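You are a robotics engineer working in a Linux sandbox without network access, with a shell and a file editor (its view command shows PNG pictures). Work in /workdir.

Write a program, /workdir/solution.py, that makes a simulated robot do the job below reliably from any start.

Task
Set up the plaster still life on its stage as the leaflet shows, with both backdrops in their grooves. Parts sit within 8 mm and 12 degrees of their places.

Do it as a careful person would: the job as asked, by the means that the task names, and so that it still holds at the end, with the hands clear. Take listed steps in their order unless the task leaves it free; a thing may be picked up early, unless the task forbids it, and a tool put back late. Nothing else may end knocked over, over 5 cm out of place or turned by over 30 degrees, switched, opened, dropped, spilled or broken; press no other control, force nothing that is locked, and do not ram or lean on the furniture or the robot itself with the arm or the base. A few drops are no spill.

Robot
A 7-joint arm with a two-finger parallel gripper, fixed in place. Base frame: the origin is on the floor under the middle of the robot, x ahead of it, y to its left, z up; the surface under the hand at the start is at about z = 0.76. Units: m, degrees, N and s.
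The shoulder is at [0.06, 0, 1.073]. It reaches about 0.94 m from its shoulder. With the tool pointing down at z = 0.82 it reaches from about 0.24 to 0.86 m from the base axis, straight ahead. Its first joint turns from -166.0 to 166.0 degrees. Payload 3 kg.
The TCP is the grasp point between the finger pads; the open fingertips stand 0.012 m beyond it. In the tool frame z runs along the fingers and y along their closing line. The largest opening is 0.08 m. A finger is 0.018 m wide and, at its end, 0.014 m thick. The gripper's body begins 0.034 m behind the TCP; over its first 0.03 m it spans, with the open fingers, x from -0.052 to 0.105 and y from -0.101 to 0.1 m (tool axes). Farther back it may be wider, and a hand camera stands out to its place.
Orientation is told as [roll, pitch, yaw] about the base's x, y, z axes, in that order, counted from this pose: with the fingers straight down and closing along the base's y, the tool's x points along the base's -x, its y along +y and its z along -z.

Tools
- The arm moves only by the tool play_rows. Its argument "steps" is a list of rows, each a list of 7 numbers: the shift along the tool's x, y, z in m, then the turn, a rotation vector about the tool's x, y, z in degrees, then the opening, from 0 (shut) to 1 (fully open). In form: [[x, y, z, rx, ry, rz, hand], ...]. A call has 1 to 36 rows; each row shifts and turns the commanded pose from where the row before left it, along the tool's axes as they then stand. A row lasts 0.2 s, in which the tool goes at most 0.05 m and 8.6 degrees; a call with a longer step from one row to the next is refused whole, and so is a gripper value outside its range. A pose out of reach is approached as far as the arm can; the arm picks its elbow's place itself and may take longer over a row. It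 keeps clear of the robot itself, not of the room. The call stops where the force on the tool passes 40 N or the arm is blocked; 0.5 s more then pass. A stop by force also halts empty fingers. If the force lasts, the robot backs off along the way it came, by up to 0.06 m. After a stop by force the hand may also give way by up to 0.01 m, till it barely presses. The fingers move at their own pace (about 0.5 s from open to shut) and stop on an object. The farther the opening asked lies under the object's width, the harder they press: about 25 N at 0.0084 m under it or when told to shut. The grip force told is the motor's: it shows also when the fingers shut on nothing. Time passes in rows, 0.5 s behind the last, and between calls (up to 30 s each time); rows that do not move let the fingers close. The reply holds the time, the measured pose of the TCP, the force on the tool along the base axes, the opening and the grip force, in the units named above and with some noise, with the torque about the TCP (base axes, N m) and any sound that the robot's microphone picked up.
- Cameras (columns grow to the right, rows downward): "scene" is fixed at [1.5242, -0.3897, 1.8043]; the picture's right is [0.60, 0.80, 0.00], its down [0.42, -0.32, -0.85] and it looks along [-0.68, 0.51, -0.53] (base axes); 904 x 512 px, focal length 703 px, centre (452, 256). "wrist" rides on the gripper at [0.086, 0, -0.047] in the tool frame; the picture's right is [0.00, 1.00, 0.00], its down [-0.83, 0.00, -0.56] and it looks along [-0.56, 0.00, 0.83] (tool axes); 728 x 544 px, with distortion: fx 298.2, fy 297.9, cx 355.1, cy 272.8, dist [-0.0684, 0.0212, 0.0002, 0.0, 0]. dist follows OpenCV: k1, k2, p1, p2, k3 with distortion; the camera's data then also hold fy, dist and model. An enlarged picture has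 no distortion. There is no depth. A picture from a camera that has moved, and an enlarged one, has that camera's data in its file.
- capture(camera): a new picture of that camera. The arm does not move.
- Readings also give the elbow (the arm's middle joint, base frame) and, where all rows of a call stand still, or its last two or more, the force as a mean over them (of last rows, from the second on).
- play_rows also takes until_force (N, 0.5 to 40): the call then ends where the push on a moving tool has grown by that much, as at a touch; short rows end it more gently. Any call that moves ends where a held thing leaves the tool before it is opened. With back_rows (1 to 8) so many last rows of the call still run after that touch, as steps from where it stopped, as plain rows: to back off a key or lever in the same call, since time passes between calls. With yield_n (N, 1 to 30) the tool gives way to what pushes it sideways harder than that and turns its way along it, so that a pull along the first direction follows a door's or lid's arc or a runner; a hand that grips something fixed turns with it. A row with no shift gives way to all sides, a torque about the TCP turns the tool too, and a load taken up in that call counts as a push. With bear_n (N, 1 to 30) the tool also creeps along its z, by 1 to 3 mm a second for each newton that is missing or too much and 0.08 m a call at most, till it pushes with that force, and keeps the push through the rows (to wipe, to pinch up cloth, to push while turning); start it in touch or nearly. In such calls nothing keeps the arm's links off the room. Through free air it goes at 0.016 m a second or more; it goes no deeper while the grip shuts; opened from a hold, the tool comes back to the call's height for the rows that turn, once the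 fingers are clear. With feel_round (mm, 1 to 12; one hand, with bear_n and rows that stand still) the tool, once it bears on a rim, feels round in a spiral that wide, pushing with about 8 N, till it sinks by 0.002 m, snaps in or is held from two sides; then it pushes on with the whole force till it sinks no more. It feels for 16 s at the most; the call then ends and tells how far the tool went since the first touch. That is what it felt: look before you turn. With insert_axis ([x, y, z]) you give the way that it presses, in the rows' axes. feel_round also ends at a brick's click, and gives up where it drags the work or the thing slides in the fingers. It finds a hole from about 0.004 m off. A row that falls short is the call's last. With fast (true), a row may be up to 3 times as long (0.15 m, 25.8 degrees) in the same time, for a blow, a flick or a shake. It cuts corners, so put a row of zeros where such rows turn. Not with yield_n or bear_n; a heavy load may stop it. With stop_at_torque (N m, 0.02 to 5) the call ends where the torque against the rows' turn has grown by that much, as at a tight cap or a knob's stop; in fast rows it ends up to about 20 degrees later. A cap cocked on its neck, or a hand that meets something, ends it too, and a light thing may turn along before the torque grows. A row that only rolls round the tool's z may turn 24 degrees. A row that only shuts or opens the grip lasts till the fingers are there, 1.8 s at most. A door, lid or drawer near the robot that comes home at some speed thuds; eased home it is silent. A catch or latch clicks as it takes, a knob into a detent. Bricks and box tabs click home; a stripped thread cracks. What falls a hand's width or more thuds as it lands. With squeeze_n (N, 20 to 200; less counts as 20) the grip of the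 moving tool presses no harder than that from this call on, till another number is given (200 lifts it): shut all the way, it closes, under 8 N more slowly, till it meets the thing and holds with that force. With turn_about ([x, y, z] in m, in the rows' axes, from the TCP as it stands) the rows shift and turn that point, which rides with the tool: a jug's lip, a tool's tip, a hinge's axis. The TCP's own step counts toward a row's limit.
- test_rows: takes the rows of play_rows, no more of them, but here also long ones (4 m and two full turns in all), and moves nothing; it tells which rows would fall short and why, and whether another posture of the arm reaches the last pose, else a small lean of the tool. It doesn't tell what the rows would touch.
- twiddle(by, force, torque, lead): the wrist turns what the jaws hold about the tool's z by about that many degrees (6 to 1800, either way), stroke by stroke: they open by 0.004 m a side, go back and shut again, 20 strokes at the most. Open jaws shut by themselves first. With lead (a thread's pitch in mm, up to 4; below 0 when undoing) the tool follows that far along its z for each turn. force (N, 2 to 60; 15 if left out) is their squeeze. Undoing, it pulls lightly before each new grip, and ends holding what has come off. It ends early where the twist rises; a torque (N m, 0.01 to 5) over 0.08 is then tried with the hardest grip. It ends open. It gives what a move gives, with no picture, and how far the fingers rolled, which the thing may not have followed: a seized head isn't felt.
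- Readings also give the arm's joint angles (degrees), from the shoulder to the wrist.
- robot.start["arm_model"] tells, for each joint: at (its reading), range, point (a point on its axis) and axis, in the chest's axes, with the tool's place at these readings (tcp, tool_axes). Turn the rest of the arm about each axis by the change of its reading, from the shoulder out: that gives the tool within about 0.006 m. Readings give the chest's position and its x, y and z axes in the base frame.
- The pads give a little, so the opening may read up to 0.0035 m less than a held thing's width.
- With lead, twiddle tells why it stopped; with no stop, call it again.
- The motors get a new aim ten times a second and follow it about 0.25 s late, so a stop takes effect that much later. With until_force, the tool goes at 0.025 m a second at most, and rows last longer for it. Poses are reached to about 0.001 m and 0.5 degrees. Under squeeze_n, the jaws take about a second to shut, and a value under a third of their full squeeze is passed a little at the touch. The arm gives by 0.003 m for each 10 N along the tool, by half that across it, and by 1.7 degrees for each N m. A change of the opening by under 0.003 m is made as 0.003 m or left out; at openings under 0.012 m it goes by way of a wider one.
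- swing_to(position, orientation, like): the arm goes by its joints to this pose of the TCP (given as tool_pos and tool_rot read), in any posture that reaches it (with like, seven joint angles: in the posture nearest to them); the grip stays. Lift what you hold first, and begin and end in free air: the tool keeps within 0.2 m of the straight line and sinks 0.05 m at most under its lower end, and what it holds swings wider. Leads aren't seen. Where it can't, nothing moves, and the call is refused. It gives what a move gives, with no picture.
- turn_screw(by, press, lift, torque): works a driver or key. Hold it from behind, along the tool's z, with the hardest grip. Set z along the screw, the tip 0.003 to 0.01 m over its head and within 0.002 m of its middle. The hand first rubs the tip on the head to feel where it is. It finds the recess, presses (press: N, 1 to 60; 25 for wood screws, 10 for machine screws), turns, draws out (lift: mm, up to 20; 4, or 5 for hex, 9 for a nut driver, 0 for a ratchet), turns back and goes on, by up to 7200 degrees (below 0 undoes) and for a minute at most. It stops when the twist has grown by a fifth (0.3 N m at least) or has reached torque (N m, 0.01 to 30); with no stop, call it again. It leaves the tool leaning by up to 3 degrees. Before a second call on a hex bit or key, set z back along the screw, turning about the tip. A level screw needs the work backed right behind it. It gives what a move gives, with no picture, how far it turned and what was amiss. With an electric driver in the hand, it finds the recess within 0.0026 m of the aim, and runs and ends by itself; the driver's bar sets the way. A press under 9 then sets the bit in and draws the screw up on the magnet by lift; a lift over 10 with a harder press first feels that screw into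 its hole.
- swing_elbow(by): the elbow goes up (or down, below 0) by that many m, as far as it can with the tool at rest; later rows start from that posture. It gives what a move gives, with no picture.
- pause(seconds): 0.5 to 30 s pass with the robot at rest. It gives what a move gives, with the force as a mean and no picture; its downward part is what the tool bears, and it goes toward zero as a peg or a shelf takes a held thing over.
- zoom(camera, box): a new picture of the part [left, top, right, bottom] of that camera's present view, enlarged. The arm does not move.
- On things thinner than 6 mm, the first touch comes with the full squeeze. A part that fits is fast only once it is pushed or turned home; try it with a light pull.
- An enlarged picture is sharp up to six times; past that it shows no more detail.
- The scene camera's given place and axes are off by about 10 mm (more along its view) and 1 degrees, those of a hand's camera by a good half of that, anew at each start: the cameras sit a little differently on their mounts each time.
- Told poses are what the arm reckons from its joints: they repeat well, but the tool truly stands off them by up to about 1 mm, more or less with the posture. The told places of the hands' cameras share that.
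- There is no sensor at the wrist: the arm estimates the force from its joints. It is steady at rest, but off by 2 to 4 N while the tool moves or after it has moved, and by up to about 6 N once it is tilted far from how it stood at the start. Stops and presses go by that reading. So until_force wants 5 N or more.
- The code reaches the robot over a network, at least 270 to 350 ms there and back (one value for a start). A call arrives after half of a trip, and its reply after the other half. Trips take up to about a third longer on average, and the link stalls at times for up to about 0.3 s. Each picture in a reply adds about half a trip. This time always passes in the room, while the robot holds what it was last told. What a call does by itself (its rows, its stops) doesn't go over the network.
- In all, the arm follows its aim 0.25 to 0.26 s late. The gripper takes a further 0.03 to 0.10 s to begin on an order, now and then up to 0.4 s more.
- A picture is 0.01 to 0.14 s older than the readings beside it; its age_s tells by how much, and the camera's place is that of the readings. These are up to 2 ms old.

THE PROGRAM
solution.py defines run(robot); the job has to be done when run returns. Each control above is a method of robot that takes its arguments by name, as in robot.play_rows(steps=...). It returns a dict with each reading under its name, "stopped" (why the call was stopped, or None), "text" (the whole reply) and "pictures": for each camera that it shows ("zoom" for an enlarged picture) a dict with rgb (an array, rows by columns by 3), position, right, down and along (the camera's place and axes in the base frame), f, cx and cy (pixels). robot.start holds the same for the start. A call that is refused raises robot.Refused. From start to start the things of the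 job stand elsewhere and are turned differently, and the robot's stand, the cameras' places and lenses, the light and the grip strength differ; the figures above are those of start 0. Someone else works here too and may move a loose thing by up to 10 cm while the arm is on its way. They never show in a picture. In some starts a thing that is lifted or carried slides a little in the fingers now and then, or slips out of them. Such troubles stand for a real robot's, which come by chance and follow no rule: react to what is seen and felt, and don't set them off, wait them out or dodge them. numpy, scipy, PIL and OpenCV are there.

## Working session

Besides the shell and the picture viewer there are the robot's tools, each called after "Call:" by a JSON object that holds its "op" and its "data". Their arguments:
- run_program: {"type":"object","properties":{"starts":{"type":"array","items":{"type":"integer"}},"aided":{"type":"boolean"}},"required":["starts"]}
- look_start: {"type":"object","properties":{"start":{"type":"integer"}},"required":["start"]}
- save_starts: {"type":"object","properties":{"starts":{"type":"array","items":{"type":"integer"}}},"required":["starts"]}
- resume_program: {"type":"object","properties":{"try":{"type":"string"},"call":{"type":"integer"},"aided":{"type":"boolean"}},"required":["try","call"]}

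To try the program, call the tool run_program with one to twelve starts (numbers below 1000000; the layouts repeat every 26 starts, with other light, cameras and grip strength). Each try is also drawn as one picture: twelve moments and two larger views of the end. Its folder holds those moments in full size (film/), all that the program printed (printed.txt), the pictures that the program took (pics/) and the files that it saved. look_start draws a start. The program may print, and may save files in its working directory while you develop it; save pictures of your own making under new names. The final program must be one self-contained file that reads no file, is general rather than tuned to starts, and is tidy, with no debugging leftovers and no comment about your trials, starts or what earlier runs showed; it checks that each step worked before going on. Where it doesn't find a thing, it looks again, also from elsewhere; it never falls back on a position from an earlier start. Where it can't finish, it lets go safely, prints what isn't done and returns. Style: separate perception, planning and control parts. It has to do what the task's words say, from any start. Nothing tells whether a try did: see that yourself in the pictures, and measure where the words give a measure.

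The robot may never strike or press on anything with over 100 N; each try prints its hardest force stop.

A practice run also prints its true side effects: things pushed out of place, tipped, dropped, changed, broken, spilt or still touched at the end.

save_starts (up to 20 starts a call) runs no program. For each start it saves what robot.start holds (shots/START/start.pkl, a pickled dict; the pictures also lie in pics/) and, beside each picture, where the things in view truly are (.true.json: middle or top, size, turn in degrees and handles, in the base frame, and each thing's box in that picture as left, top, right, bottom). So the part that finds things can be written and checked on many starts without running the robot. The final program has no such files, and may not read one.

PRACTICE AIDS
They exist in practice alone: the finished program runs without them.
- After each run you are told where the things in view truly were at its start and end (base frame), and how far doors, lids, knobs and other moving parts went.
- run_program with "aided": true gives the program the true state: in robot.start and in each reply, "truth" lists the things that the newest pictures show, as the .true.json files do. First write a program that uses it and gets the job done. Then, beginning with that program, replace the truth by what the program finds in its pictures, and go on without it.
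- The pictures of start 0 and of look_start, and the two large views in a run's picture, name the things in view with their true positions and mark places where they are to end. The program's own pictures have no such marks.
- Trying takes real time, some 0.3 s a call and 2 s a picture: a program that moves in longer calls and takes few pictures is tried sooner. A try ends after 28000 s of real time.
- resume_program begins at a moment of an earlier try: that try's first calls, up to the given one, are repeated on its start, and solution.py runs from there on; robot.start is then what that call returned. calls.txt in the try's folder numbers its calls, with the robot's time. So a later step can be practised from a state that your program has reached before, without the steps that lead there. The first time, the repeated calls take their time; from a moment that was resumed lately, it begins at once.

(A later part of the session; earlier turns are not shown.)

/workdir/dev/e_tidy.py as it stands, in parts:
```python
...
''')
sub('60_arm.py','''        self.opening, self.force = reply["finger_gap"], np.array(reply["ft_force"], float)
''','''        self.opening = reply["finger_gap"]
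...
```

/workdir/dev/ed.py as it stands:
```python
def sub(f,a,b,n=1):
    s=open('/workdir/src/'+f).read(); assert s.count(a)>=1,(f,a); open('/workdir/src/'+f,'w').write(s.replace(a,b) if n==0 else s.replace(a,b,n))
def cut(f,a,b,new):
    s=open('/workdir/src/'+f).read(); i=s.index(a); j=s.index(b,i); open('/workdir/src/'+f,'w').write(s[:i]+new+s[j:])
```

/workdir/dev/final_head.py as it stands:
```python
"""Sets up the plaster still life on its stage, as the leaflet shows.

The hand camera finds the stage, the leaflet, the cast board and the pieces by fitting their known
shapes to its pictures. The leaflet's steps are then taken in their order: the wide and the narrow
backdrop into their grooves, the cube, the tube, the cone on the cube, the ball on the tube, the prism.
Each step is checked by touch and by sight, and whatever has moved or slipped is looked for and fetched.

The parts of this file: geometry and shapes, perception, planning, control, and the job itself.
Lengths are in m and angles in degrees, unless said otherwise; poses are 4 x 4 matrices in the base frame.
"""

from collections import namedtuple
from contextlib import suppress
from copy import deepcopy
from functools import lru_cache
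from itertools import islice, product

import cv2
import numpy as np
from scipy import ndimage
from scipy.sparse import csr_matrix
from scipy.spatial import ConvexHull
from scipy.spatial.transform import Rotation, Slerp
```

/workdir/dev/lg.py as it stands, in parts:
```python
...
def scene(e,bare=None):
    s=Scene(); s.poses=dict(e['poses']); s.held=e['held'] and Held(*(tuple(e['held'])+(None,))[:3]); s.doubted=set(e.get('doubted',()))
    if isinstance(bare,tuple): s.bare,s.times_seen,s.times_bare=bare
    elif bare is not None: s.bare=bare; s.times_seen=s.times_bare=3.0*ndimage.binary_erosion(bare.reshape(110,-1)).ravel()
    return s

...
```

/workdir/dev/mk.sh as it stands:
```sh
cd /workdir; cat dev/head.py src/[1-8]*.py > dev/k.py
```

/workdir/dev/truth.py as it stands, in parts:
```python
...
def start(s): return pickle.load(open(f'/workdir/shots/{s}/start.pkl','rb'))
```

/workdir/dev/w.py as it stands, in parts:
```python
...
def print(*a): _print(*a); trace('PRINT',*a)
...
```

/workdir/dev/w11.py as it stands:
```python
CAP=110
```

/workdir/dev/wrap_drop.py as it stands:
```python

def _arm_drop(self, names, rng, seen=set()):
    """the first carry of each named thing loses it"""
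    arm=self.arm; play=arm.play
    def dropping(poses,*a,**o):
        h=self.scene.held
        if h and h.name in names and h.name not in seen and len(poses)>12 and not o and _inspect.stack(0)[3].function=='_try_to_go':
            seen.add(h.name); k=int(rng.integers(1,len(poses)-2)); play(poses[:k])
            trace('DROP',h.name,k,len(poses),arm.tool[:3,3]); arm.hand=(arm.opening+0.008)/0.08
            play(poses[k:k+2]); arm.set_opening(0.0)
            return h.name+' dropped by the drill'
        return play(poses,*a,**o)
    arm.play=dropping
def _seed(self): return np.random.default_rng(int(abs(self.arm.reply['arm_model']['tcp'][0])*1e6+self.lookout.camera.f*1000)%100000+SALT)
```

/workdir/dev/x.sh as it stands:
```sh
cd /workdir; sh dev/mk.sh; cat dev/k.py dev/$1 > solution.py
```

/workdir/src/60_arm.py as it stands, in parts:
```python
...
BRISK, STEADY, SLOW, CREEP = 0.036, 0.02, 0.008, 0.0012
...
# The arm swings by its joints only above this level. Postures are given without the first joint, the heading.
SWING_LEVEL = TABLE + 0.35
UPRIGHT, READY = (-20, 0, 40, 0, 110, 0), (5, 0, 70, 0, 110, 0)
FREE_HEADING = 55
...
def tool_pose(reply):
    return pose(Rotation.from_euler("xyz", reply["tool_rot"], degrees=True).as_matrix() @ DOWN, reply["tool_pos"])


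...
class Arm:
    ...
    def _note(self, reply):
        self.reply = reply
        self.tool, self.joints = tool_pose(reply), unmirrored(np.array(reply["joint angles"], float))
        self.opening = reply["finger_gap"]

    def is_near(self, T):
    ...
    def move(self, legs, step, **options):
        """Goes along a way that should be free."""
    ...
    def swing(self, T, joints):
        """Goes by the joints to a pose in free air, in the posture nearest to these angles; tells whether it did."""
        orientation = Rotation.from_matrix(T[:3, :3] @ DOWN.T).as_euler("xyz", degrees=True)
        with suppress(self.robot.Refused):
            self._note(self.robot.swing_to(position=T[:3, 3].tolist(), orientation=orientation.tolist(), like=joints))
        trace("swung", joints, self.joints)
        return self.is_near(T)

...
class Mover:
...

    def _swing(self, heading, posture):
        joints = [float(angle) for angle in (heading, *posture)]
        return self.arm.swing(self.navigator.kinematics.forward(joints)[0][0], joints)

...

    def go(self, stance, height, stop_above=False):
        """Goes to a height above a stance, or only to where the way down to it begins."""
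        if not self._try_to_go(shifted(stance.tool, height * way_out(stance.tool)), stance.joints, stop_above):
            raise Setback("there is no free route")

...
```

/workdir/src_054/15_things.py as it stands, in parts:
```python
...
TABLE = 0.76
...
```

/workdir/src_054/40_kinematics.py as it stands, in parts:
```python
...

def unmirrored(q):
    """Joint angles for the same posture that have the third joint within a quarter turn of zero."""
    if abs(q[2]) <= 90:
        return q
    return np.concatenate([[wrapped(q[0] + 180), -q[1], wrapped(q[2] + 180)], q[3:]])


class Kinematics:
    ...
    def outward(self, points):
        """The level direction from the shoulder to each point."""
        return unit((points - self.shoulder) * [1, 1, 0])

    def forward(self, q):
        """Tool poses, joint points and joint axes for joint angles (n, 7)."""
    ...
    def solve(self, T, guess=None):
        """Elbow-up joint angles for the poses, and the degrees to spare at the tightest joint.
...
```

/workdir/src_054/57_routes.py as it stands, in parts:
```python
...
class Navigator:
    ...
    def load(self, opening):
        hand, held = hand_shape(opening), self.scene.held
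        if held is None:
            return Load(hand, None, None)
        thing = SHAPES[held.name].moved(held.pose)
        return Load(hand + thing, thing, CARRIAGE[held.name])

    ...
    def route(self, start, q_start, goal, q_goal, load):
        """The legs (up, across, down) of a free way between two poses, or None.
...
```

View /workdir/runs/061_start186/film.png

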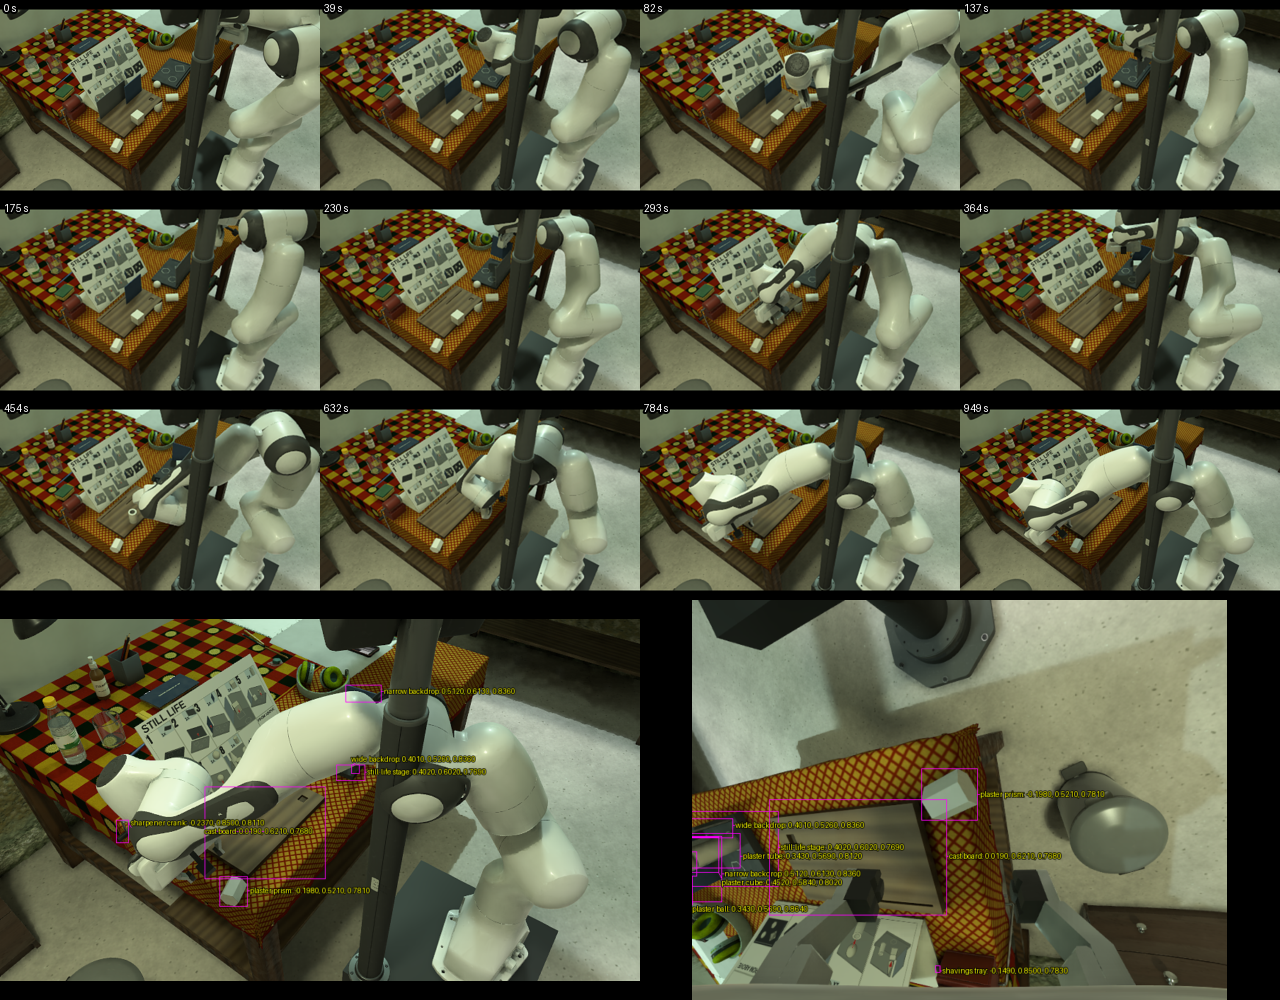

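```bash
cd /workdir/runs; awk '$1>=244 && $1<=285' 061_start160/joints.txt | cut -c1-70 | head -32; echo; awk '$1>=262 && $1<=292' 061_start186/joints.txt | cut -c1-70; sed -n 79,97p 061_start186/trace.txt | cut -c1-160;  awk '$1>=150 && $1<=166' 061_start186/joints.txt | cut -c1-70
```

```text
245 [51, 18, 38, 110, -56, 72, -93] [0.2127, 0.5851, 1.0234]
247 [93, 30, 50, 112, -65, 85, -28] [-0.262, 0.4699, 0.9471]
249 [73, 41, 52, 90, -33, 85, -47] [-0.1694, 0.5718, 0.9589]
251 [73, 41, 52, 90, -33, 85, -47] [-0.1695, 0.5717, 0.9589]
252 [52, 50, 60, 120, -36, 38, -67] [-0.1938, 0.5224, 0.843]
254 [54, 50, 58, 120, -37, 36, -65] [-0.1954, 0.5212, 0.8285]
255 [58, 54, 52, 118, -40, 33, -65] [-0.1946, 0.5213, 0.7836]
256 [58, 54, 52, 118, -40, 32, -64] [-0.1944, 0.5213, 0.7837]
257 [58, 54, 52, 118, -40, 33, -64] [-0.1951, 0.5221, 0.7835]
258 [58, 54, 52, 118, -40, 33, -64] [-0.1951, 0.522, 0.7835]
259 [55, 51, 56, 119, -38, 35, -65] [-0.1949, 0.522, 0.8177]
260 [65, 46, 52, 107, -36, 59, -60] [-0.1729, 0.5438, 0.8451]
261 [65, 46, 52, 107, -37, 59, -60] [-0.1728, 0.5441, 0.8452]
262 [63, 42, 56, 104, -32, 65, -62] [-0.1763, 0.5547, 0.9039]
263 [63, 42, 56, 105, -32, 65, -62] [-0.1766, 0.5545, 0.9042]
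264 [71, 13, 48, 103, -48, 88, -38] [-0.0638, 0.5609, 1.115]
266 [38, 16, 37, 100, 6, 83, -48] [0.1969, 0.5505, 1.0723]
268 [59, 39, 58, 76, -37, 74, -176] [-0.0413, 0.7164, 1.1135]
270 [87, 32, 36, 94, -27, 82, -29] [-0.1791, 0.5565, 0.9654]
272 [100, 34, 24, 87, -11, 83, 62] [-0.2433, 0.5384, 0.9583]
274 [100, 34, 24, 87, -11, 83, 61] [-0.2433, 0.5385, 0.9583]
275 [100, 42, 30, 99, -54, 80, -30] [-0.1892, 0.5375, 0.8439]
277 [100, 43, 29, 98, -54, 79, -29] [-0.1899, 0.537, 0.8301]
278 [101, 48, 27, 97, -56, 76, -27] [-0.1892, 0.5367, 0.7848]
279 [101, 48, 27, 97, -57, 76, -26] [-0.1891, 0.5367, 0.7846]
280 [100, 44, 29, 99, -55, 78, -28] [-0.1886, 0.5366, 0.8186]
281 [22, 48, 61, 137, 16, -6, -74] [0.0699, 0.5712, 0.8469]
282 [22, 48, 62, 139, 18, -13, -72] [0.0823, 0.567, 0.847]
284 [23, 49, 61, 140, 17, -16, -73] [0.0797, 0.5623, 0.8408]
285 [22, 48, 61, 140, 17, -15, -72] [0.0803, 0.5628, 0.8418]

262 [-64, -61, 116, 94, 45, 71, -65] [0.3426, 0.5692, 0.8652]
263 [-64, -61, 116, 94, 45, 71, -65] [0.3426, 0.5692, 0.8652]
264 [-63, -57, 112, 94, 41, 76, -65] [0.342, 0.569, 0.925]
265 [-63, -57, 112, 93, 41, 76, -64] [0.342, 0.5691, 0.9248]
266 [-55, -48, 104, 92, 26, 79, -81] [0.3382, 0.5647, 1.0514]
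268 [-37, -53, 108, 98, 4, 67, -100] [0.2079, 0.6167, 1.0132]
270 [-34, -30, 138, 100, 22, 77, -54] [-0.1499, 0.5468, 0.9613]
272 [-44, -29, 160, 96, 0, 81, -48] [-0.1991, 0.5215, 0.9526]
273 [-46, -24, 162, 91, -2, 89, -47] [-0.1994, 0.5208, 1.0222]
274 [-46, -24, 162, 91, -2, 89, -47] [-0.1995, 0.5209, 1.0223]
275 [-46, -24, 162, 91, -2, 89, -47] [-0.1995, 0.5209, 1.0223]
276 [-46, -24, 162, 92, -1, 87, -34] [-0.2053, 0.5199, 1.0166]
277 [-46, -24, 162, 92, -1, 87, -34] [-0.2047, 0.5203, 1.0165]
278 [-46, -24, 162, 92, -1, 87, -34] [-0.2048, 0.5203, 1.0164]
279 [-35, -21, 134, 88, -4, 85, -25] [-0.0635, 0.5983, 1.1375]
281 [-62, -27, 138, 81, 10, 87, -87] [0.1291, 0.6351, 1.1121]
283 [-46, -37, 141, 73, -5, 73, -149] [-0.0746, 0.7122, 1.1051]
285 [-39, -34, 148, 89, 10, 85, -39] [-0.1886, 0.5473, 0.9665]
287 [-46, -31, 164, 90, 9, 82, 50] [-0.2579, 0.5201, 0.96]
289 [-46, -31, 164, 90, 9, 82, 50] [-0.2579, 0.5201, 0.9601]
290 [-45, -32, 164, 90, 6, 81, 44] [-0.2544, 0.5206, 0.9526]
291 [-45, -32, 164, 90, 6, 81, 44] [-0.2545, 0.5205, 0.9526]
292 [-45, -32, 164, 90, 6, 81, 44] [-0.2544, 0.5205, 0.9526]
 137  394s plan tube False 11.1 [-8.5,0.,3.1] 70 Transfer 20.6 18
 140  408s follow tube 1 1.84 [-0.075,-0.978,0.] 0.378
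 145  418s grip tube 0.04 0.042 [-0.4,-1.9,-0.9]
 146  421s carry 2.56 52.3 128
 148  428s follow board 1 1.83 [0.993,-1.251,0.] 0.0969
 150  430s follow board 1 1.51 [0.138,-0.451,0.] 0.23
 154  441s set down [0.333,-0.17,0.438] [0.1,-0.5,0.9] True
 159  454s PRINT Setback: there is no place to look from.
 160  462s SHORT , approached as far as the arm can: row 4 (row 4: joint 3 at its end (1 is at the shoulder [126.1,-16.,-16.3,157.2,77.2,-9.9,-202.3]
 167  479s follow stage 3 1.76 [1.358,0.158,0.] 0.13
 167  479s follow board 3 1.49 [-0.444,1.248,0.] 0.343
 167  479s follow tube 3 0.539 [4.5,-7.1,-4.6] 10.4
 167  479s follow cone 3 1.53 [-0.1,0.2,-3.7] 2.09
 167  479s follow ball 3 1.53 [0.123,0.628,-1.198] 0
 167  479s follow prism 3 1.25 [0.275,0.645,-0.747] 1.75
 167  479s spot cube 0 [0.089,0.467,0.874]
 167  479s spot ball 0.348 [0.249,0.614,0.782]
 167  479s spot tube 0.722 [-0.035,0.555,0.81]
 167  479s STEP tube
151 [26, 68, 72, 140, 30, -27, -99] [-0.0359, 0.5609, 0.8498]
152 [26, 67, 72, 140, 31, -26, -98] [-0.0365, 0.5599, 0.8503]
153 [26, 68, 72, 140, 31, -27, -98] [-0.0363, 0.5602, 0.85]
154 [27, 72, 69, 138, 27, -28, -99] [-0.036, 0.5602, 0.8205]
155 [27, 72, 69, 138, 27, -28, -99] [-0.036, 0.5602, 0.8205]
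156 [24, 61, 75, 141, 32, -24, -94] [-0.0331, 0.5624, 0.8805]
157 [24, 62, 75, 141, 32, -24, -94] [-0.0332, 0.5624, 0.8804]
158 [-42, 5, 165, 154, 81, -21, -192] [-0.0376, 0.4407, 0.9764]
160 [-54, 16, 164, 157, 77, -10, -202] [0.0152, 0.4484, 1.008]
161 [-55, 16, 165, 157, 77, -10, -202] [0.0155, 0.4486, 1.0098]
162 [-60, 7, 141, 129, 11, 30, -158] [0.1466, 0.5829, 1.1052]
164 [-37, 2, 146, 124, -34, 36, -171] [-0.1114, 0.5801, 1.1018]
166 [-32, 27, 144, 143, -49, 66, 12] [-0.0125, 0.4285, 1.0693]
```

```bash
cd /workdir/src; sed -n 1,150p 55_planner.py
```

```text
# ======================================================================================
# Planning: stances, transfers and pushes
# ======================================================================================

FINGER_ROOM = 0.007
RELEASE_ROOM = 0.004
LEAST_GAP = 0.0025
LEAST_SPARE = 6.0
STEEPEST_TILT = 68.0
GRIPPING_SKEW = 27.0
HOVER = 0.06
EASY_COST, FAIR_COST, ANY_COST = 5.0, 9.0, 1000.0
PULL_HOVER, PULL_SLACK = 0.005, 0.007
CUBE_RUN_UPS = np.array([0.066, 0.08, 0.094])

# A backdrop is tipped so far, dipped so deep into its groove, and slid on till so far past its end.
TIP_ANGLE, BITE, OVERRUN = 6.0, 0.006, 0.0035

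Places = namedtuple("Places", "poses costs")
Stance = namedtuple("Stance", "cost tool joints place")
Transfer = namedtuple("Transfer", "cost grasp pick target")
Pry = namedtuple("Pry", "cost tool joints opening scoop hoist grasp target")
Push = namedtuple("Push", "cost tool joints opening end")


def only(T):
    return Places(T[None], np.zeros(1))


def way_out(T):
    """Upward, but between the open fingers."""
    y = T[..., :3, 1]
    return unit(UP - y[..., 2:] * y)


def tilt_of(T):
    return angle_between(T[..., :3, 2], -UP)


def travel(q, q_now):
    """The cost of the joints' way from where they are, if that is given."""
    return 0.0 if q_now is None else np.abs(q - q_now).sum(1) / 150


def misplacement(name, T, goal):
    """How far (m) and how much turned (degrees) a thing is from a goal, or from one that looks the same."""
    goals = goal @ SYMMETRIES[name]
    distance, angle = pose_gap(T, goals)
    if name in ("tube", "cone"):
        angle = angle_between(T[:3, 2], goals[:, :3, 2])
    return distance[0], 0.0 if name == "ball" else angle.min()


def fingertip_points(rotations, opening):
    return apply(pose(rotations), boxy_shape(hand_blocks(opening)[[0, FINGER_BLOCKS // 2]]).points)


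def fingertips_at(rotations, point, inward, floor):
    """Tool poses whose open fingertips, no lower than the floor, touch an upright face at a point."""
    tips = fingertip_points(rotations, FULL_OPENING)
    depth = tips @ inward
    leading = (depth > depth.max(1, keepdims=True) - 0.001)[..., None]
    position = point - (tips * leading).sum(1) / leading.sum(1)
    return pose(rotations, np.column_stack([position[:, :2], floor - tips[..., 2].min(1)]))


def fingertip_corner_at(point, direction):
    """Poses of the shut tool, with the wrist leaning in the direction, whose lowest corner is at a point."""
    heading = np.degrees(np.arctan2(direction[1], direction[0]))
    lean, quarter, off = grid([20, 28], np.arange(45, 360, 90), [-15, 0, 15]).T
    rotations = turn(UP, heading) @ turn(EY, lean) @ turn(UP, quarter + off) @ DOWN
    tips = fingertip_points(rotations, 0.0)
    return pose(rotations, point - tips[np.arange(len(tips)), tips[..., 2].argmin(1)])


def dragged(T, point, ways):
    """The stage's poses when a point of it is drawn along each of the ways: it swings in behind the point."""
    lever = (point - T[:3, 3]) * [1, 1, 0]
    swing = np.degrees(np.cross(lever, ways)[:, 2] / (lever @ lever + 0.08 ** 2))
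    return shifted(turned_about(T, point, turn(UP, swing)), ways)


class Planner:
    """Chooses what the arm can reach without touching anything that it shouldn't."""

    def __init__(self, kinematics, scene):
        self.kinematics, self.scene = kinematics, scene

    def supposing(self, without=()):
        """A planner for a copy of the scene, which may be changed to try things out."""
        scene = deepcopy(self.scene)
        scene.poses = {name: T for name, T in scene.poses.items() if name not in without}
        return Planner(self.kinematics, scene)

    def surroundings(self, *without):
        return self.scene.world(without), self.scene.clutter()

    # ---------------------------------------------------------------- stances

    def rate(self, T, opening, surroundings, name, at):
        """The cost (infinite if impossible) of lowering the hand to each pose, at a thing; and the joint angles."""
        world, clutter = surroundings
        cost, q = np.full(len(T), np.inf), np.zeros((len(T), 7))
        hand = hand_shape(opening)
        k = np.flatnonzero(tilt_of(T) < STEEPEST_TILT)
        k = k[hand.clearance(T[k], world) > LEAST_GAP]
        to_thing = inverse(np.broadcast_to(at, T.shape)[k])
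        way = [shifted(T[k], height * way_out(T[k])) for height in np.linspace(0, HOVER, 4)]
        own = np.min([hand.clearance(to_thing @ poses, SHAPES[name]) for poses in way], 0)
        gap = np.min([hand.clearance(poses, world) for poses in way], 0)
        k, own, gap = (values[(own > 0.0015) & (gap > LEAST_GAP)] for values in (k, own, gap))
        if not len(k):
            return cost, q
        q[k], spare = self.kinematics.solve(T[k])
        spare = np.minimum(spare, self.kinematics.solve(shifted(T[k], HOVER * UP), q[k])[1])
        gap = np.minimum(gap, arm_clearance(self.kinematics, q[k], world))
        cost[k] = (8 * ramp(gap, 0.014, 0.0) ** 2 + 6 * ramp(spare, 35, 0) ** 2 + (tilt_of(T[k]) / 40) ** 2
                   + 3 * ramp(own, RELEASE_ROOM, 0.0) + 8 * ramp(hand.clearance(T[k], clutter), 0.012, -0.005))
        cost[k[(gap < LEAST_GAP) | (spare < LEAST_SPARE)]] = np.inf
        return cost, q

    def stance(self, name, places, grasp, room, surroundings, bound=ANY_COST, q_now=None):
        """The best pose of the tool with this grasp on a thing at one of the places, if it is under the bound."""
        tools = (places.poses[:, None] @ SYMMETRIES[name] @ grasp.tool).reshape(-1, 4, 4)
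        at, extra = (np.repeat(values, len(SYMMETRIES[name]), 0) for values in places)
        least = np.where(tilt_of(tools) < STEEPEST_TILT, extra + (tilt_of(tools) / 40) ** 2, np.inf)
        best, best_rank, order = None, np.inf, np.argsort(least)
        for first in range(0, len(order), 150):
            k = order[first:first + 150]
            k = k[least[k] < min(bound, best_rank)]
            if not len(k):
                break
            cost, q = self.rate(tools[k], grasp.span + 2 * room, surroundings, name, at[k])
            cost += extra[k]
            rank = np.where(cost < bound, cost + travel(q, q_now), np.inf)
            i = np.argmin(rank)
            if rank[i] < best_rank:
                best, best_rank = Stance(cost[i], tools[k[i]], q[i], at[k[i]]), rank[i]
        return best

    def can_hold(self, name, places, room, bound):
        """Whether there is a grasp on a thing at one of the places that costs less than the bound."""
        around = self.surroundings(name)
        return any(self.stance(name, places, grasp, room, around, bound) for grasp in GRASPS[name])

    # ---------------------------------------------------------------- places

    def room_at(self, name, T):
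```

```bash
cd /workdir/runs; python - <<'E'
import glob,re,ast,numpy as np
tot=0;mir=0;out=[]
for f in sorted(glob.glob('0[3-6]*/joints.txt')):
    rows=[(int(l.split()[0]),ast.literal_eval(l[l.index('['):l.index(']')+1])) for l in open(f) if '[' in l]
    if len(rows)<100: continue
    q=np.array([r[1] for r in rows]); m=np.abs(q[:,2])>90; tot+=1
    flips=(np.diff(m.astype(int))==1).sum()
    lim=(np.abs(q[:,2])>=160).sum()
    if m.any(): mir+=1; out.append(f"{f.split('/')[0].replace('_start','_')}:{m.mean():.2f}/{flips}/{lim}")
print(tot,mir); print(' '.join(out))
E
```

```text
58 6
034_66:0.01/1/0 037_127:0.68/1/1 046_136:0.08/2/0 046_140:0.00/1/0 061_181:0.09/1/0 061_186:0.53/1/36
```

```bash
cd /workdir/dev; python - <<'E'
from ed import *
f='60_arm.py'
sub(f,'SWING_LEVEL = TABLE + 0.35','SWING_LEVEL = TABLE + 0.23')
sub(f,'''        self.tool, self.joints = tool_pose(reply), unmirrored(np.array(reply["joint angles"], float))
        self.opening = reply["finger_gap"]
''','''        joints = np.array(reply["joint angles"], float)
        self.tool, self.joints, self.mirrored = tool_pose(reply), unmirrored(joints), is_mirrored(joints)
        self.opening = reply["finger_gap"]
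''')
cut(f,'    def _swing(self, heading','    def go(self, stance','''    def _take_route(self, goal, q_near, stop_above=False):
        q_goal = self.navigator.kinematics.solve(goal, q_near)[0][0]
        legs = self.navigator.route(self.arm.tool, self.arm.joints, goal, q_goal, self.navigator.load(self.arm.opening))
        if legs is not None:
            self.arm.move(legs[:2] if stop_above else legs, [STEADY, STEADY if self.scene.held else BRISK, STEADY])
        return legs is not None

    def _swing(self, heading, posture):
        joints = [float(angle) for angle in (heading, *posture)]
        return (self.arm.tool[2, 3] > SWING_LEVEL
                and self.arm.swing(self.navigator.kinematics.forward(joints)[0][0], joints))

    def _regain_posture(self):
        """Brings the hand high up in front and the arm into its usual posture; tells whether that could be done.

        An arm that is caught behind the stand's mast gets past it by standing upright."""
        kinematics, ready = self.navigator.kinematics, np.array([FREE_HEADING, *READY], float)
        try:
            if not self._take_route(kinematics.forward(ready)[0][0], ready):
                return False
        except ShortFall:
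            x, y, _ = kinematics.outward(self.arm.tool[:3, 3])
            headings = np.degrees(np.arctan2(y, x)) + np.array([30, 40, 20, 50, 0])
            if not (any(self._swing(heading, UPRIGHT) for heading in headings) and self._swing(FREE_HEADING, UPRIGHT)):
                return False
        return self._swing(FREE_HEADING, READY)

    def _try_to_go(self, goal, q_near, stop_above=False):
        """Takes a free route; with an empty hand, from the usual posture if the arm is cramped in its present one."""
        if self.arm.mirrored and not self.scene.held:
            self._regain_posture()
        for last_try in (False, True):
            with suppress(ShortFall):
                return self._take_route(goal, q_near, stop_above)
            if last_try or self.scene.held or not self._regain_posture():
                return False

''')
f='40_kinematics.py'
sub(f,'''def unmirrored(q):
    """Joint angles for the same posture that have the third joint within a quarter turn of zero."""
    if abs(q[2]) <= 90:
        return q
''','''def is_mirrored(q):
    """Whether the shoulder has flipped over, which leaves the elbow little room to swing."""
    return abs(q[2]) > 90


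def unmirrored(q):
    """Joint angles for the same posture that have the third joint within a quarter turn of zero."""
    if not is_mirrored(q):
        return q
''')
E
cat wrap.py w11.py > w.py; sh x.sh w.py
```

```text
(no output)
```

Call:
{"op": "run_program", "data": {"starts": [160], "aided": true}}

```text
start 160: the program ran to its end; ended at 120 s after 29 calls; force stops 0; side effects: none; picture: runs/062_start160/film.png
truly, at the start (base frame, m): still-life stage middle [0.404, 0.604, 0.769], turned -173.0 degrees; wide backdrop middle [-0.026, 0.698, 0.834], turned 0.0 degrees; narrow backdrop middle [0.097, 0.66, 0.834], turned 0.0 degrees; plaster cube middle [-0.022, 0.538, 0.8], turned -4.0 degrees; plaster tube middle [0.212, 0.485, 0.78], turned 41.0 degrees; plaster cone middle [0.108, 0.491, 0.805], turned -177.0 degrees; plaster ball middle [0.25, 0.614, 0.782], turned 84.0 degrees; plaster prism middle [-0.198, 0.521, 0.781], turned -71.0 degrees
truly, at the end (base frame, m): still-life stage middle [0.404, 0.604, 0.769], turned -173.0 degrees; wide backdrop middle [-0.026, 0.698, 0.834], turned 0.0 degrees; narrow backdrop middle [0.097, 0.66, 0.834], turned 0.0 degrees; plaster cube middle [-0.022, 0.538, 0.8], turned -4.0 degrees; plaster tube middle [0.212, 0.485, 0.78], turned 41.0 degrees; plaster cone middle [0.108, 0.491, 0.805], turned -177.0 degrees; plaster ball middle [0.25, 0.614, 0.782], turned 84.0 degrees; plaster prism middle [-0.198, 0.521, 0.781], turned -71.0 degrees; cast board middle [0.019, 0.622, 0.768], turned 0.0 degrees; still-life leaflet middle [0.118, 0.84, 0.893], turned 0.0 degrees; shavings tray middle [-0.149, 0.85, 0.783], turned 0.0 degrees; sharpener crank middle [-0.237,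 0.85, 0.811], turned to 0.0 degrees (shut 0.0, open 360.0)
truly, parts that move: sharpener crank turns from 0 (shut) to 360 (open) degrees: 0 at the start, 0 to 0 on the way, 0 at the end
Gave up (_Cap): .
Not done: wide backdrop, narrow backdrop, cube, tube, cone, ball, prism.
```

```bash
cd /workdir/runs; cut -c1-200 062_start160/trace.txt | head -20; head -12 062_start160/joints.txt; grep -n "def \|CAP" ../dev/wrap_drop.py | head; ls ../dev/w*.py
```

```text
   1    3s SHORT , approached as far as the arm can: row 5 (row 5: the arm would meet the robot's body; sho [20.,-71.7,56.3,126.6,58.4,104.7,47.9]
   2    5s SHORT , approached as far as the arm can: row 3 (row 3: the arm would meet the robot's body; sho [-4.4,-95.2,45.4,124.7,72.6,131.1,25.2]
   3   12s swung (138,-20,0,40,0,110,0) [129.8,-20.,1.3,39.9,5.8,110.,-2.]
   4   15s swung (55,-20,0,40,0,110,0) [52.9,-19.4,0.2,39.,1.8,110.5,-0.4]
   5   17s swung (55,5,0,70,0,110,0) [50.4,5.,5.,70.,-0.3,110.,0.5]
   9   25s overview stage 0.654
   9   25s overview 0.431 0.296
  20   65s calibration 0.704 5 [-3.1,4.7,-5.4]
  28   93s follow stage 4 1.46 [-0.6,-2.1,0.] 0.217
  28   93s follow board 4 1.19 [-2.2,-1.2,0.] 0.0492
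  28   93s seat wide backdrop [0.578,0.404,0.422,0.466] [1.6,-0.2,0.]
  28   93s follow wide backdrop 4 1.65 [0.,-0.,0.] 0
  28   93s seat narrow backdrop [0.57,0.343,0.362,0.422] [2.2,-0.2,0.]
  28   93s follow narrow backdrop 4 1.63 [-0.,0.,0.] 0
  28   93s spot ball 0.685 [0.251,0.613,0.778]
  28   93s spot cone 0.65 [0.107,0.49,0.804]
  28   93s spot cube 0.613 [-0.022,0.539,0.799]
  28   93s spot tube 0.637 [0.211,0.483,0.777]
  28   93s spot prism 0.583 [-0.2,0.524,0.78]
  28   93s STEP wide backdrop
1 [20, -72, 56, 127, 58, 105, 48] [-0.1067, 0.4023, 1.1449]
2 [-4, -95, 45, 125, 73, 131, 25] [-0.0702, 0.4047, 1.1601]
3 [130, -20, 1, 40, 6, 110, -2] [-0.1166, 0.1604, 1.7219]
4 [53, -19, 0, 39, 2, 110, 0] [0.1968, 0.1958, 1.7217]
5 [50, 5, 5, 70, 0, 110, 0] [0.3628, 0.4333, 1.346]
6 [63, 6, 20, 70, -3, 111, 0] [0.1456, 0.5201, 1.3434]
8 [37, 4, -2, 72, -3, 123, -4] [0.454, 0.2614, 1.3264]
10 [50, -16, 12, 136, 1, 51, -4] [0.29, 0.4248, 1.0782]
12 [41, -1, 1, 142, 95, 38, 67] [0.408, 0.3903, 0.9766]
14 [51, -3, 19, 140, -43, 35, -48] [0.2651, 0.4742, 0.984]
15 [52, -3, 24, 142, -94, 30, -83] [0.2177, 0.502, 0.9866]
17 [40, 8, 21, 131, -18, 17, -156] [0.3454, 0.5356, 0.9969]
2:def _arm_drop(self, names, rng, seen=set()):
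5:    def dropping(poses,*a,**o):
14:def _seed(self): return np.random.default_rng(int(abs(self.arm.reply['arm_model']['tcp'][0])*1e6+self.lookout.camera.f*1000)%100000+SALT)
../dev/w.py
../dev/w1.py
../dev/w10.py
../dev/w11.py
../dev/w12.py
../dev/w2.py
../dev/w3.py
../dev/w4.py
../dev/w5.py
../dev/w6.py
../dev/w7.py
../dev/w8.py
../dev/w9.py
../dev/wrap.py
../dev/wrap_drop.py
../dev/wrap_ins.py
../dev/wrap_slide.py
```

```bash
cd /workdir/dev; sh x.sh wrap.py
```

```text
(no output)
```

Call:
{"op": "resume_program", "data": {"try": "061_start186", "call": 273, "aided": true}}

```text
start 186: the program crashed; ended at 753 s after 0 calls; force stops 0; side effects: none; picture: runs/063_start186/film.png
truly, at the start (base frame, m): still-life stage middle [0.404, 0.604, 0.769], turned -173.0 degrees; wide backdrop middle [-0.026, 0.698, 0.834], turned 0.0 degrees; narrow backdrop middle [0.097, 0.66, 0.834], turned 0.0 degrees; plaster cube middle [-0.022, 0.538, 0.8], turned -4.0 degrees; plaster tube middle [0.212, 0.485, 0.78], turned 41.0 degrees; plaster cone middle [0.108, 0.491, 0.805], turned -177.0 degrees; plaster ball middle [0.25, 0.614, 0.782], turned 84.0 degrees; plaster prism middle [-0.198, 0.521, 0.781], turned -71.0 degrees
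truly, at the end (base frame, m): still-life stage middle [0.402, 0.602, 0.769], turned -174.0 degrees; wide backdrop middle [0.401, 0.526, 0.836], turned 6.0 degrees; plaster tube middle [0.343, 0.569, 0.812], turned -112.0 degrees; plaster prism middle [-0.198, 0.521, 0.781], turned -71.0 degrees; cast board middle [0.019, 0.621, 0.768], turned 0.0 degrees; sharpener crank middle [-0.237, 0.85, 0.811], turned to 0.0 degrees (shut 0.0, open 360.0); shavings tray middle [-0.149, 0.85, 0.783], turned 0.0 degrees
truly, parts that move: sharpener crank turns from 0 (shut) to 360 (open) degrees: 0 at the start, 0 to 0 on the way, 0 at the end; plain ear cup turns from 0 (shut) to 95 (open) degrees: 0 at the start, 0 to 0 on the way, 0 at the end; keyed ear cup turns from 0 (shut) to 95 (open) degrees: 0 at the start, 0 to 0 on the way, 0 at the end
Traceback (most recent call last):
  File "solution.py", line 2858, in run
    try: _run(_Proxy(robot))
         ~~~~^^^^^^^^^^^^^^^
  File "solution.py", line 2817, in run
    job = Job(robot)
  File "solution.py", line 2853, in __init__
    def __init__(s,robot): _STATE['job']=s; super().__init__(robot)
                                            ~~~~~~~~~~~~~~~~^^^^^^^
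  File "solution.py", line 2681, in __init__
    self.lookout = Lookout(Eyes(robot, self.arm), self.mover)
                           ~~~~^^^^^^^^^^^^^^^^^
  File "solution.py", line 2037, in __init__
    self.camera = Camera(robot.start["pictures"]["wrist"], arm.tool)
                         ~~~~~~~~~~~~~~~~~~~~~~~^^^^^^^^^
KeyError: 'wrist'
```

```bash
cd /workdir/runs; grep "SHORT\|swung\|PRINT\|STEP\|STOP\|plan \|placed" 063_start186/trace.txt | cut -c1-200; head -8 063_start186/joints.txt
```

```text
(no output)
```

```bash
cd /workdir/dev; cat > w13.py <<'E'
_run2=run
def run(robot):
    if 'wrist' not in robot.start['pictures']: robot.start['pictures']=robot.capture(camera='wrist')['pictures']
    _run2(robot)
E
cat wrap.py w13.py > w.py; sh x.sh w.py
```

```text
(no output)
```

Call:
{"op": "resume_program", "data": {"try": "061_start186", "call": 273, "aided": true}}

```text
start 186: the program ran to its end; ended at 925 s after 60 calls; force stops 0; side effects: none; picture: runs/064_start186/film.png
truly, at the start (base frame, m): still-life stage middle [0.404, 0.604, 0.769], turned -173.0 degrees; wide backdrop middle [-0.026, 0.698, 0.834], turned 0.0 degrees; narrow backdrop middle [0.097, 0.66, 0.834], turned 0.0 degrees; plaster cube middle [-0.022, 0.538, 0.8], turned -4.0 degrees; plaster tube middle [0.212, 0.485, 0.78], turned 41.0 degrees; plaster cone middle [0.108, 0.491, 0.805], turned -177.0 degrees; plaster ball middle [0.25, 0.614, 0.782], turned 84.0 degrees; plaster prism middle [-0.198, 0.521, 0.781], turned -71.0 degrees
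truly, at the end (base frame, m): still-life stage middle [0.402, 0.602, 0.769], turned -174.0 degrees; wide backdrop middle [0.401, 0.526, 0.836], turned 6.0 degrees; narrow backdrop middle [0.512, 0.613, 0.836], turned 96.0 degrees; plaster cube middle [0.452, 0.584, 0.802], turned 35.0 degrees; plaster tube middle [0.343, 0.569, 0.812], turned -112.0 degrees; plaster cone middle [0.452, 0.584, 0.866], turned -134.0 degrees; plaster ball middle [0.343, 0.569, 0.864], turned 2.0 degrees; plaster prism middle [-0.198, 0.521, 0.781], turned -71.0 degrees
truly, parts that move: sharpener crank turns from 0 (shut) to 360 (open) degrees: 0 at the start, 0 to 0 on the way, 0 at the end
Gave up (Impasse): the camera could not be calibrated.
Not done: wide backdrop, narrow backdrop, cube, tube, cone, ball, prism.
```

```bash
cd /workdir/runs; grep "SHORT\|swung\|PRINT\|STEP\|STOP\|plan \|placed" 064_start186/trace.txt | cut -c1-200; head -8 064_start186/joints.txt
```

```text
   2  763s swung (55,5,0,70,0,110,0) [43.6,5.3,12.4,69.6,-0.9,110.3,0.6]
  59  924s PRINT Gave up (Impasse): the camera could not be calibrated.
  59  924s PRINT Not done: wide backdrop, narrow backdrop, cube, tube, cone, ball, prism.
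1 [-63, -14, 105, 69, 13, 112, -9] [0.3614, 0.4329, 1.3489]
2 [44, 5, 12, 70, -1, 110, 1] [0.3636, 0.4331, 1.346]
3 [57, 6, 27, 70, -4, 111, 0] [0.1451, 0.5212, 1.3435]
5 [31, 5, 4, 72, -3, 124, -4] [0.4547, 0.2617, 1.3259]
7 [43, 9, 15, 67, 0, 125, 5] [0.3314, 0.4077, 1.3264]
9 [46, -15, 11, 136, 11, 51, -2] [0.3084, 0.4161, 1.0774]
11 [38, -1, 2, 142, 94, 39, 66] [0.4198, 0.3849, 0.9763]
13 [52, 0, 21, 136, -46, 42, -45] [0.2622, 0.4843, 0.9822]
```

```bash
cd /workdir/dev; python - <<'E'
from ed import *
f='60_arm.py'
cut(f,'    def _regain_posture(self','    def go(self, stance','''    def _regain_posture(self):
        """Brings the hand high up in front, and the arm into its usual posture.

        An arm that is caught behind the stand's mast gets past it by standing upright."""
        kinematics, ready = self.navigator.kinematics, np.array([FREE_HEADING, *READY], float)
        try:
            free = self._take_route(kinematics.forward(ready)[0][0], ready)
        except ShortFall:
            x, y, _ = kinematics.outward(self.arm.tool[:3, 3])
            headings = np.degrees(np.arctan2(y, x)) + np.array([30, 40, 20, 50, 0])
            free = any(self._swing(heading, UPRIGHT) for heading in headings) and self._swing(FREE_HEADING, UPRIGHT)
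        if free:
            self._swing(FREE_HEADING, READY)

    def _try_to_go(self, goal, q_near, stop_above=False):
        """Takes a free route, if there is one; a cramped arm with an empty hand first regains its usual posture."""
        for fell_short in (False, True):
            if (fell_short or self.arm.mirrored) and not self.scene.held:
                self._regain_posture()
            with suppress(ShortFall):
                return self._take_route(goal, q_near, stop_above)
        return False

''')
E
python final.py; sed -n '/^# Control: the arm/,/^# Control: looking/p' final_out.py | sed -n '1,110p;150,215p'; grep -n "trace\|truth\|open(\|pickle" final_out.py
```

```text
UNUSED local search_level score
UNUSED local search_level score
2807 lines
# Control: the arm
# ======================================================================================

ROWS_PER_CALL = 36
BRISK, STEADY, SLOW, CREEP = 0.036, 0.02, 0.008, 0.0012
DEGREES_PER_METRE = 220.0
GUARD_FORCE, TOUCH_FORCE = 11.0, 6.0

# The arm swings by its joints only above this level. Postures are given without the first joint, the heading.
SWING_LEVEL = TABLE + 0.23
UPRIGHT, READY = (-20, 0, 40, 0, 110, 0), (5, 0, 70, 0, 110, 0)
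FREE_HEADING = 55


class Setback(Exception):
    """A step did not go as planned."""


class NoView(Setback):
    """The camera can't be brought to see a place."""


class ShortFall(Setback):
    """The arm, in its present posture, can't follow a way to its end."""


class Impasse(Exception):
    """The job can't be finished."""


def tool_pose(reply):
    return pose(Rotation.from_euler("xyz", reply["tool_rot"], degrees=True).as_matrix() @ DOWN, reply["tool_pos"])


def paced(start, path, step):
    """Poses along the path, one for each row, that speed up to the step and slow down again."""
    path = np.concatenate([start[None], np.reshape(path, (-1, 4, 4))])
    distance, angle = pose_gap(path[:-1], path[1:])
    along = np.concatenate([[0], np.cumsum(np.maximum(distance, angle / DEGREES_PER_METRE) + 1e-9)])
    n = int(np.ceil(along[-1] / step)) + 2 * (along[-1] > SLOW)
    speeds = np.minimum(np.minimum(np.arange(1, n + 1), np.arange(n, 0, -1)), 2)
    marks = np.minimum(np.cumsum(speeds) / speeds.sum() * along[-1], along[-1])
    return pose(Slerp(along, Rotation.from_matrix(path[:, :3, :3]))(marks).as_matrix(),
                np.stack([np.interp(marks, along, p) for p in path[:, :3, 3].T], 1))


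class Arm:
    """Moves the tool through poses in the base frame, and keeps the latest readings."""

    def __init__(self, robot):
        self.robot = robot
        self.hand = 1.0
        self._note(robot.start)

    def _note(self, reply):
        self.reply = reply
        joints = np.array(reply["joint angles"], float)
        self.tool, self.joints, self.mirrored = tool_pose(reply), unmirrored(joints), is_mirrored(joints)
        self.opening = reply["finger_gap"]

    def is_near(self, T):
        return np.all(np.array(pose_gap(self.tool, T)) < [0.015, 6.0])

    def play(self, poses, **options):
        """One row for each pose, as far as the arm can follow; gives the reason if it was stopped on the way."""
        steps = inverse(np.concatenate([self.tool[None], poses[:-1]])) @ poses
        turns = Rotation.from_matrix(steps[:, :3, :3]).as_rotvec(degrees=True)
        rows = np.column_stack([steps[:, :3, 3], turns, np.full(len(steps), self.hand)]).tolist()
        for first in range(0, len(rows), ROWS_PER_CALL):
            if first and not self.is_near(poses[first - 1]):
                break
            try:
                self._note(self.robot.play_rows(steps=rows[first:first + ROWS_PER_CALL], **options))
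            except self.robot.Refused as refusal:
                return str(refusal)
            if self.reply["stopped"]:
                return self.reply["stopped"]
        return None

    def follow(self, legs, step, **options):
        """Goes along the legs of a way, with one step or one for each leg; gives the reason if it was stopped."""
        poses = [self.tool[None]]
        for leg, leg_step in zip(legs, np.resize(step, len(legs))):
            poses.append(paced(poses[-1][-1], leg, leg_step))
        return self.play(np.concatenate(poses[1:]), **options)

    def move(self, legs, step, **options):
        """Goes along a way that should be free."""
        stopped = self.follow(legs, step, **options)
        if stopped:
            raise Setback(f"the arm was stopped: {stopped}")
        if not self.is_near(np.reshape(legs[-1], (-1, 4, 4))[-1]):
            raise ShortFall("the arm fell short")

    def swing(self, T, joints):
        """Goes by the joints to a pose in free air, in the posture nearest to these angles; tells whether it did."""
        orientation = Rotation.from_matrix(T[:3, :3] @ DOWN.T).as_euler("xyz", degrees=True)
        with suppress(self.robot.Refused):
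            self._note(self.robot.swing_to(position=T[:3, 3].tolist(), orientation=orientation.tolist(), like=joints))
        return self.is_near(T)

    def settle(self, T, distance=0.0006, angle=0.15):
        """Goes the last bit to a pose, till the readings agree with it."""
        for _ in range(2):
            if np.all(np.array(pose_gap(self.tool, T)) < [distance, angle]):
                return
            self.play(np.concatenate([paced(self.tool, T, SLOW), [T, T]]))

    def set_opening(self, opening):
        hand = float(np.clip(opening / FULL_OPENING, 0, 1))
        low = np.clip((pixels - margin).min(0), 0, camera.size)
        high = np.clip((pixels + margin).max(0), 0, camera.size)
        size = camera.size * np.clip(((high - low) / camera.size).max(), 1 / 5, 0.99)
        corner = np.clip((low + high - size) / 2, 0, camera.size - size)
        box = [int(value) for value in (*corner, *(corner + size))]
        picture = self.robot.zoom(camera="wrist", box=box)["pictures"]["zoom"]
        return View(picture, camera, self.arm.tool, self.arm.opening)


class Mover:
    """Takes the hand, and what it holds, along free routes."""

    def __init__(self, arm, navigator):
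        self.arm, self.navigator, self.scene = arm, navigator, navigator.scene

    def _take_route(self, goal, q_near, stop_above=False):
        q_goal = self.navigator.kinematics.solve(goal, q_near)[0][0]
        legs = self.navigator.route(self.arm.tool, self.arm.joints, goal, q_goal, self.navigator.load(self.arm.opening))
        if legs is not None:
            self.arm.move(legs[:2] if stop_above else legs, [STEADY, STEADY if self.scene.held else BRISK, STEADY])
        return legs is not None

    def _swing(self, heading, posture):
        joints = [float(angle) for angle in (heading, *posture)]
        return (self.arm.tool[2, 3] > SWING_LEVEL
                and self.arm.swing(self.navigator.kinematics.forward(joints)[0][0], joints))

    def _regain_posture(self):
        """Brings the hand high up in front, and the arm into its usual posture.

        An arm that is caught behind the stand's mast gets past it by standing upright."""
        kinematics, ready = self.navigator.kinematics, np.array([FREE_HEADING, *READY], float)
        try:
            free = self._take_route(kinematics.forward(ready)[0][0], ready)
        except ShortFall:
            x, y, _ = kinematics.outward(self.arm.tool[:3, 3])
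            headings = np.degrees(np.arctan2(y, x)) + np.array([30, 40, 20, 50, 0])
            free = any(self._swing(heading, UPRIGHT) for heading in headings) and self._swing(FREE_HEADING, UPRIGHT)
        if free:
            self._swing(FREE_HEADING, READY)

    def _try_to_go(self, goal, q_near, stop_above=False):
        """Takes a free route, if there is one; a cramped arm with an empty hand first regains its usual posture."""
        for fell_short in (False, True):
            if (fell_short or self.arm.mirrored) and not self.scene.held:
                self._regain_posture()
            with suppress(ShortFall):
                return self._take_route(goal, q_near, stop_above)
        return False

    def go(self, stance, height, stop_above=False):
        """Goes to a height above a stance, or only to where the way down to it begins."""
        if not self._try_to_go(shifted(stance.tool, height * way_out(stance.tool)), stance.joints, stop_above):
            raise Setback("there is no free route")

    def face(self, camera, target, sights, distance, roll=None):
        """Brings the camera to look at the target; tells whether that could be done."""
        load = self.navigator.load(self.arm.opening)
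        stances = self.navigator.viewpoints(camera, target, sights, distance, self.arm.joints, load, roll)
        return any(self._try_to_go(stance.tool, stance.joints) for stance in islice(stances, 3))

    def slide(self, T, step=SLOW):
        """Goes straight to a pose near the things, and gives up if it meets anything."""
        self.arm.move([between(self.arm.tool, T, 0.01, 5)], step, until_force=GUARD_FORCE)

    def rise(self, height):
48:    cos = (np.trace(R, axis1=-2, axis2=-1)[..., None] - 1) / 2
```

```bash
cd /workdir; grep -n "def search_level" -A22 src/*.py | cut -d- -f3- | cut -c1-170
```

```text
src/30_finding.py:64:def search_level(views, probes, height, count):
    """The likeliest poses of a thing that stands level, anywhere within the arm's reach.

    A probe is a material and the points of the thing's frame where it should show."""
    cell, size, border = 0.01, 220, 45
    xy = (grid(np.arange(size), np.arange(size)) - size / 2) * cell
    maps = {}
    for material, points in probes:
        for z in np.unique(points[:, 2].round(3)):
            plane = np.column_stack([xy, np.full(len(xy), height + z)])
            seen = np.array([v.sees(plane) for v in views])
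            likeness = np.array([v.likeness(material, plane) for v in views])
            mean = (likeness * seen).sum(0) / np.maximum(seen.sum(0), 1)
            maps[material, z] = np.pad(mean.reshape(size, size).astype(np.float32), border)
    yaws = np.arange(0, 360, 6.0)
    scores = np.ones((len(yaws), size, size), np.float32)
    for score, yaw in zip(scores, yaws):
        for material, points in probes:
            cells = np.round(points @ turn(UP, yaw).T / cell).astype(int) + border
            score *= 0.1 + sum(maps[material, z][i:i + size, j:j + size]
                               for (i, j, _), z in zip(cells, points[:, 2].round(3))) / len(points)
    peaks = np.flatnonzero(scores == ndimage.maximum_filter(scores, 7, mode="wrap"))
    turns, cells = np.divmod(peaks[np.argsort(-scores.ravel()[peaks])[:count]], size * size)
```

```bash
cd /workdir/dev; python final.py; cp final_out.py ../solution.py; cp -r ../src ../src_065; python -c "import runpy;runpy.run_path('/workdir/solution.py')"
```

```text
UNUSED local search_level score
UNUSED local search_level score
2807 lines
```

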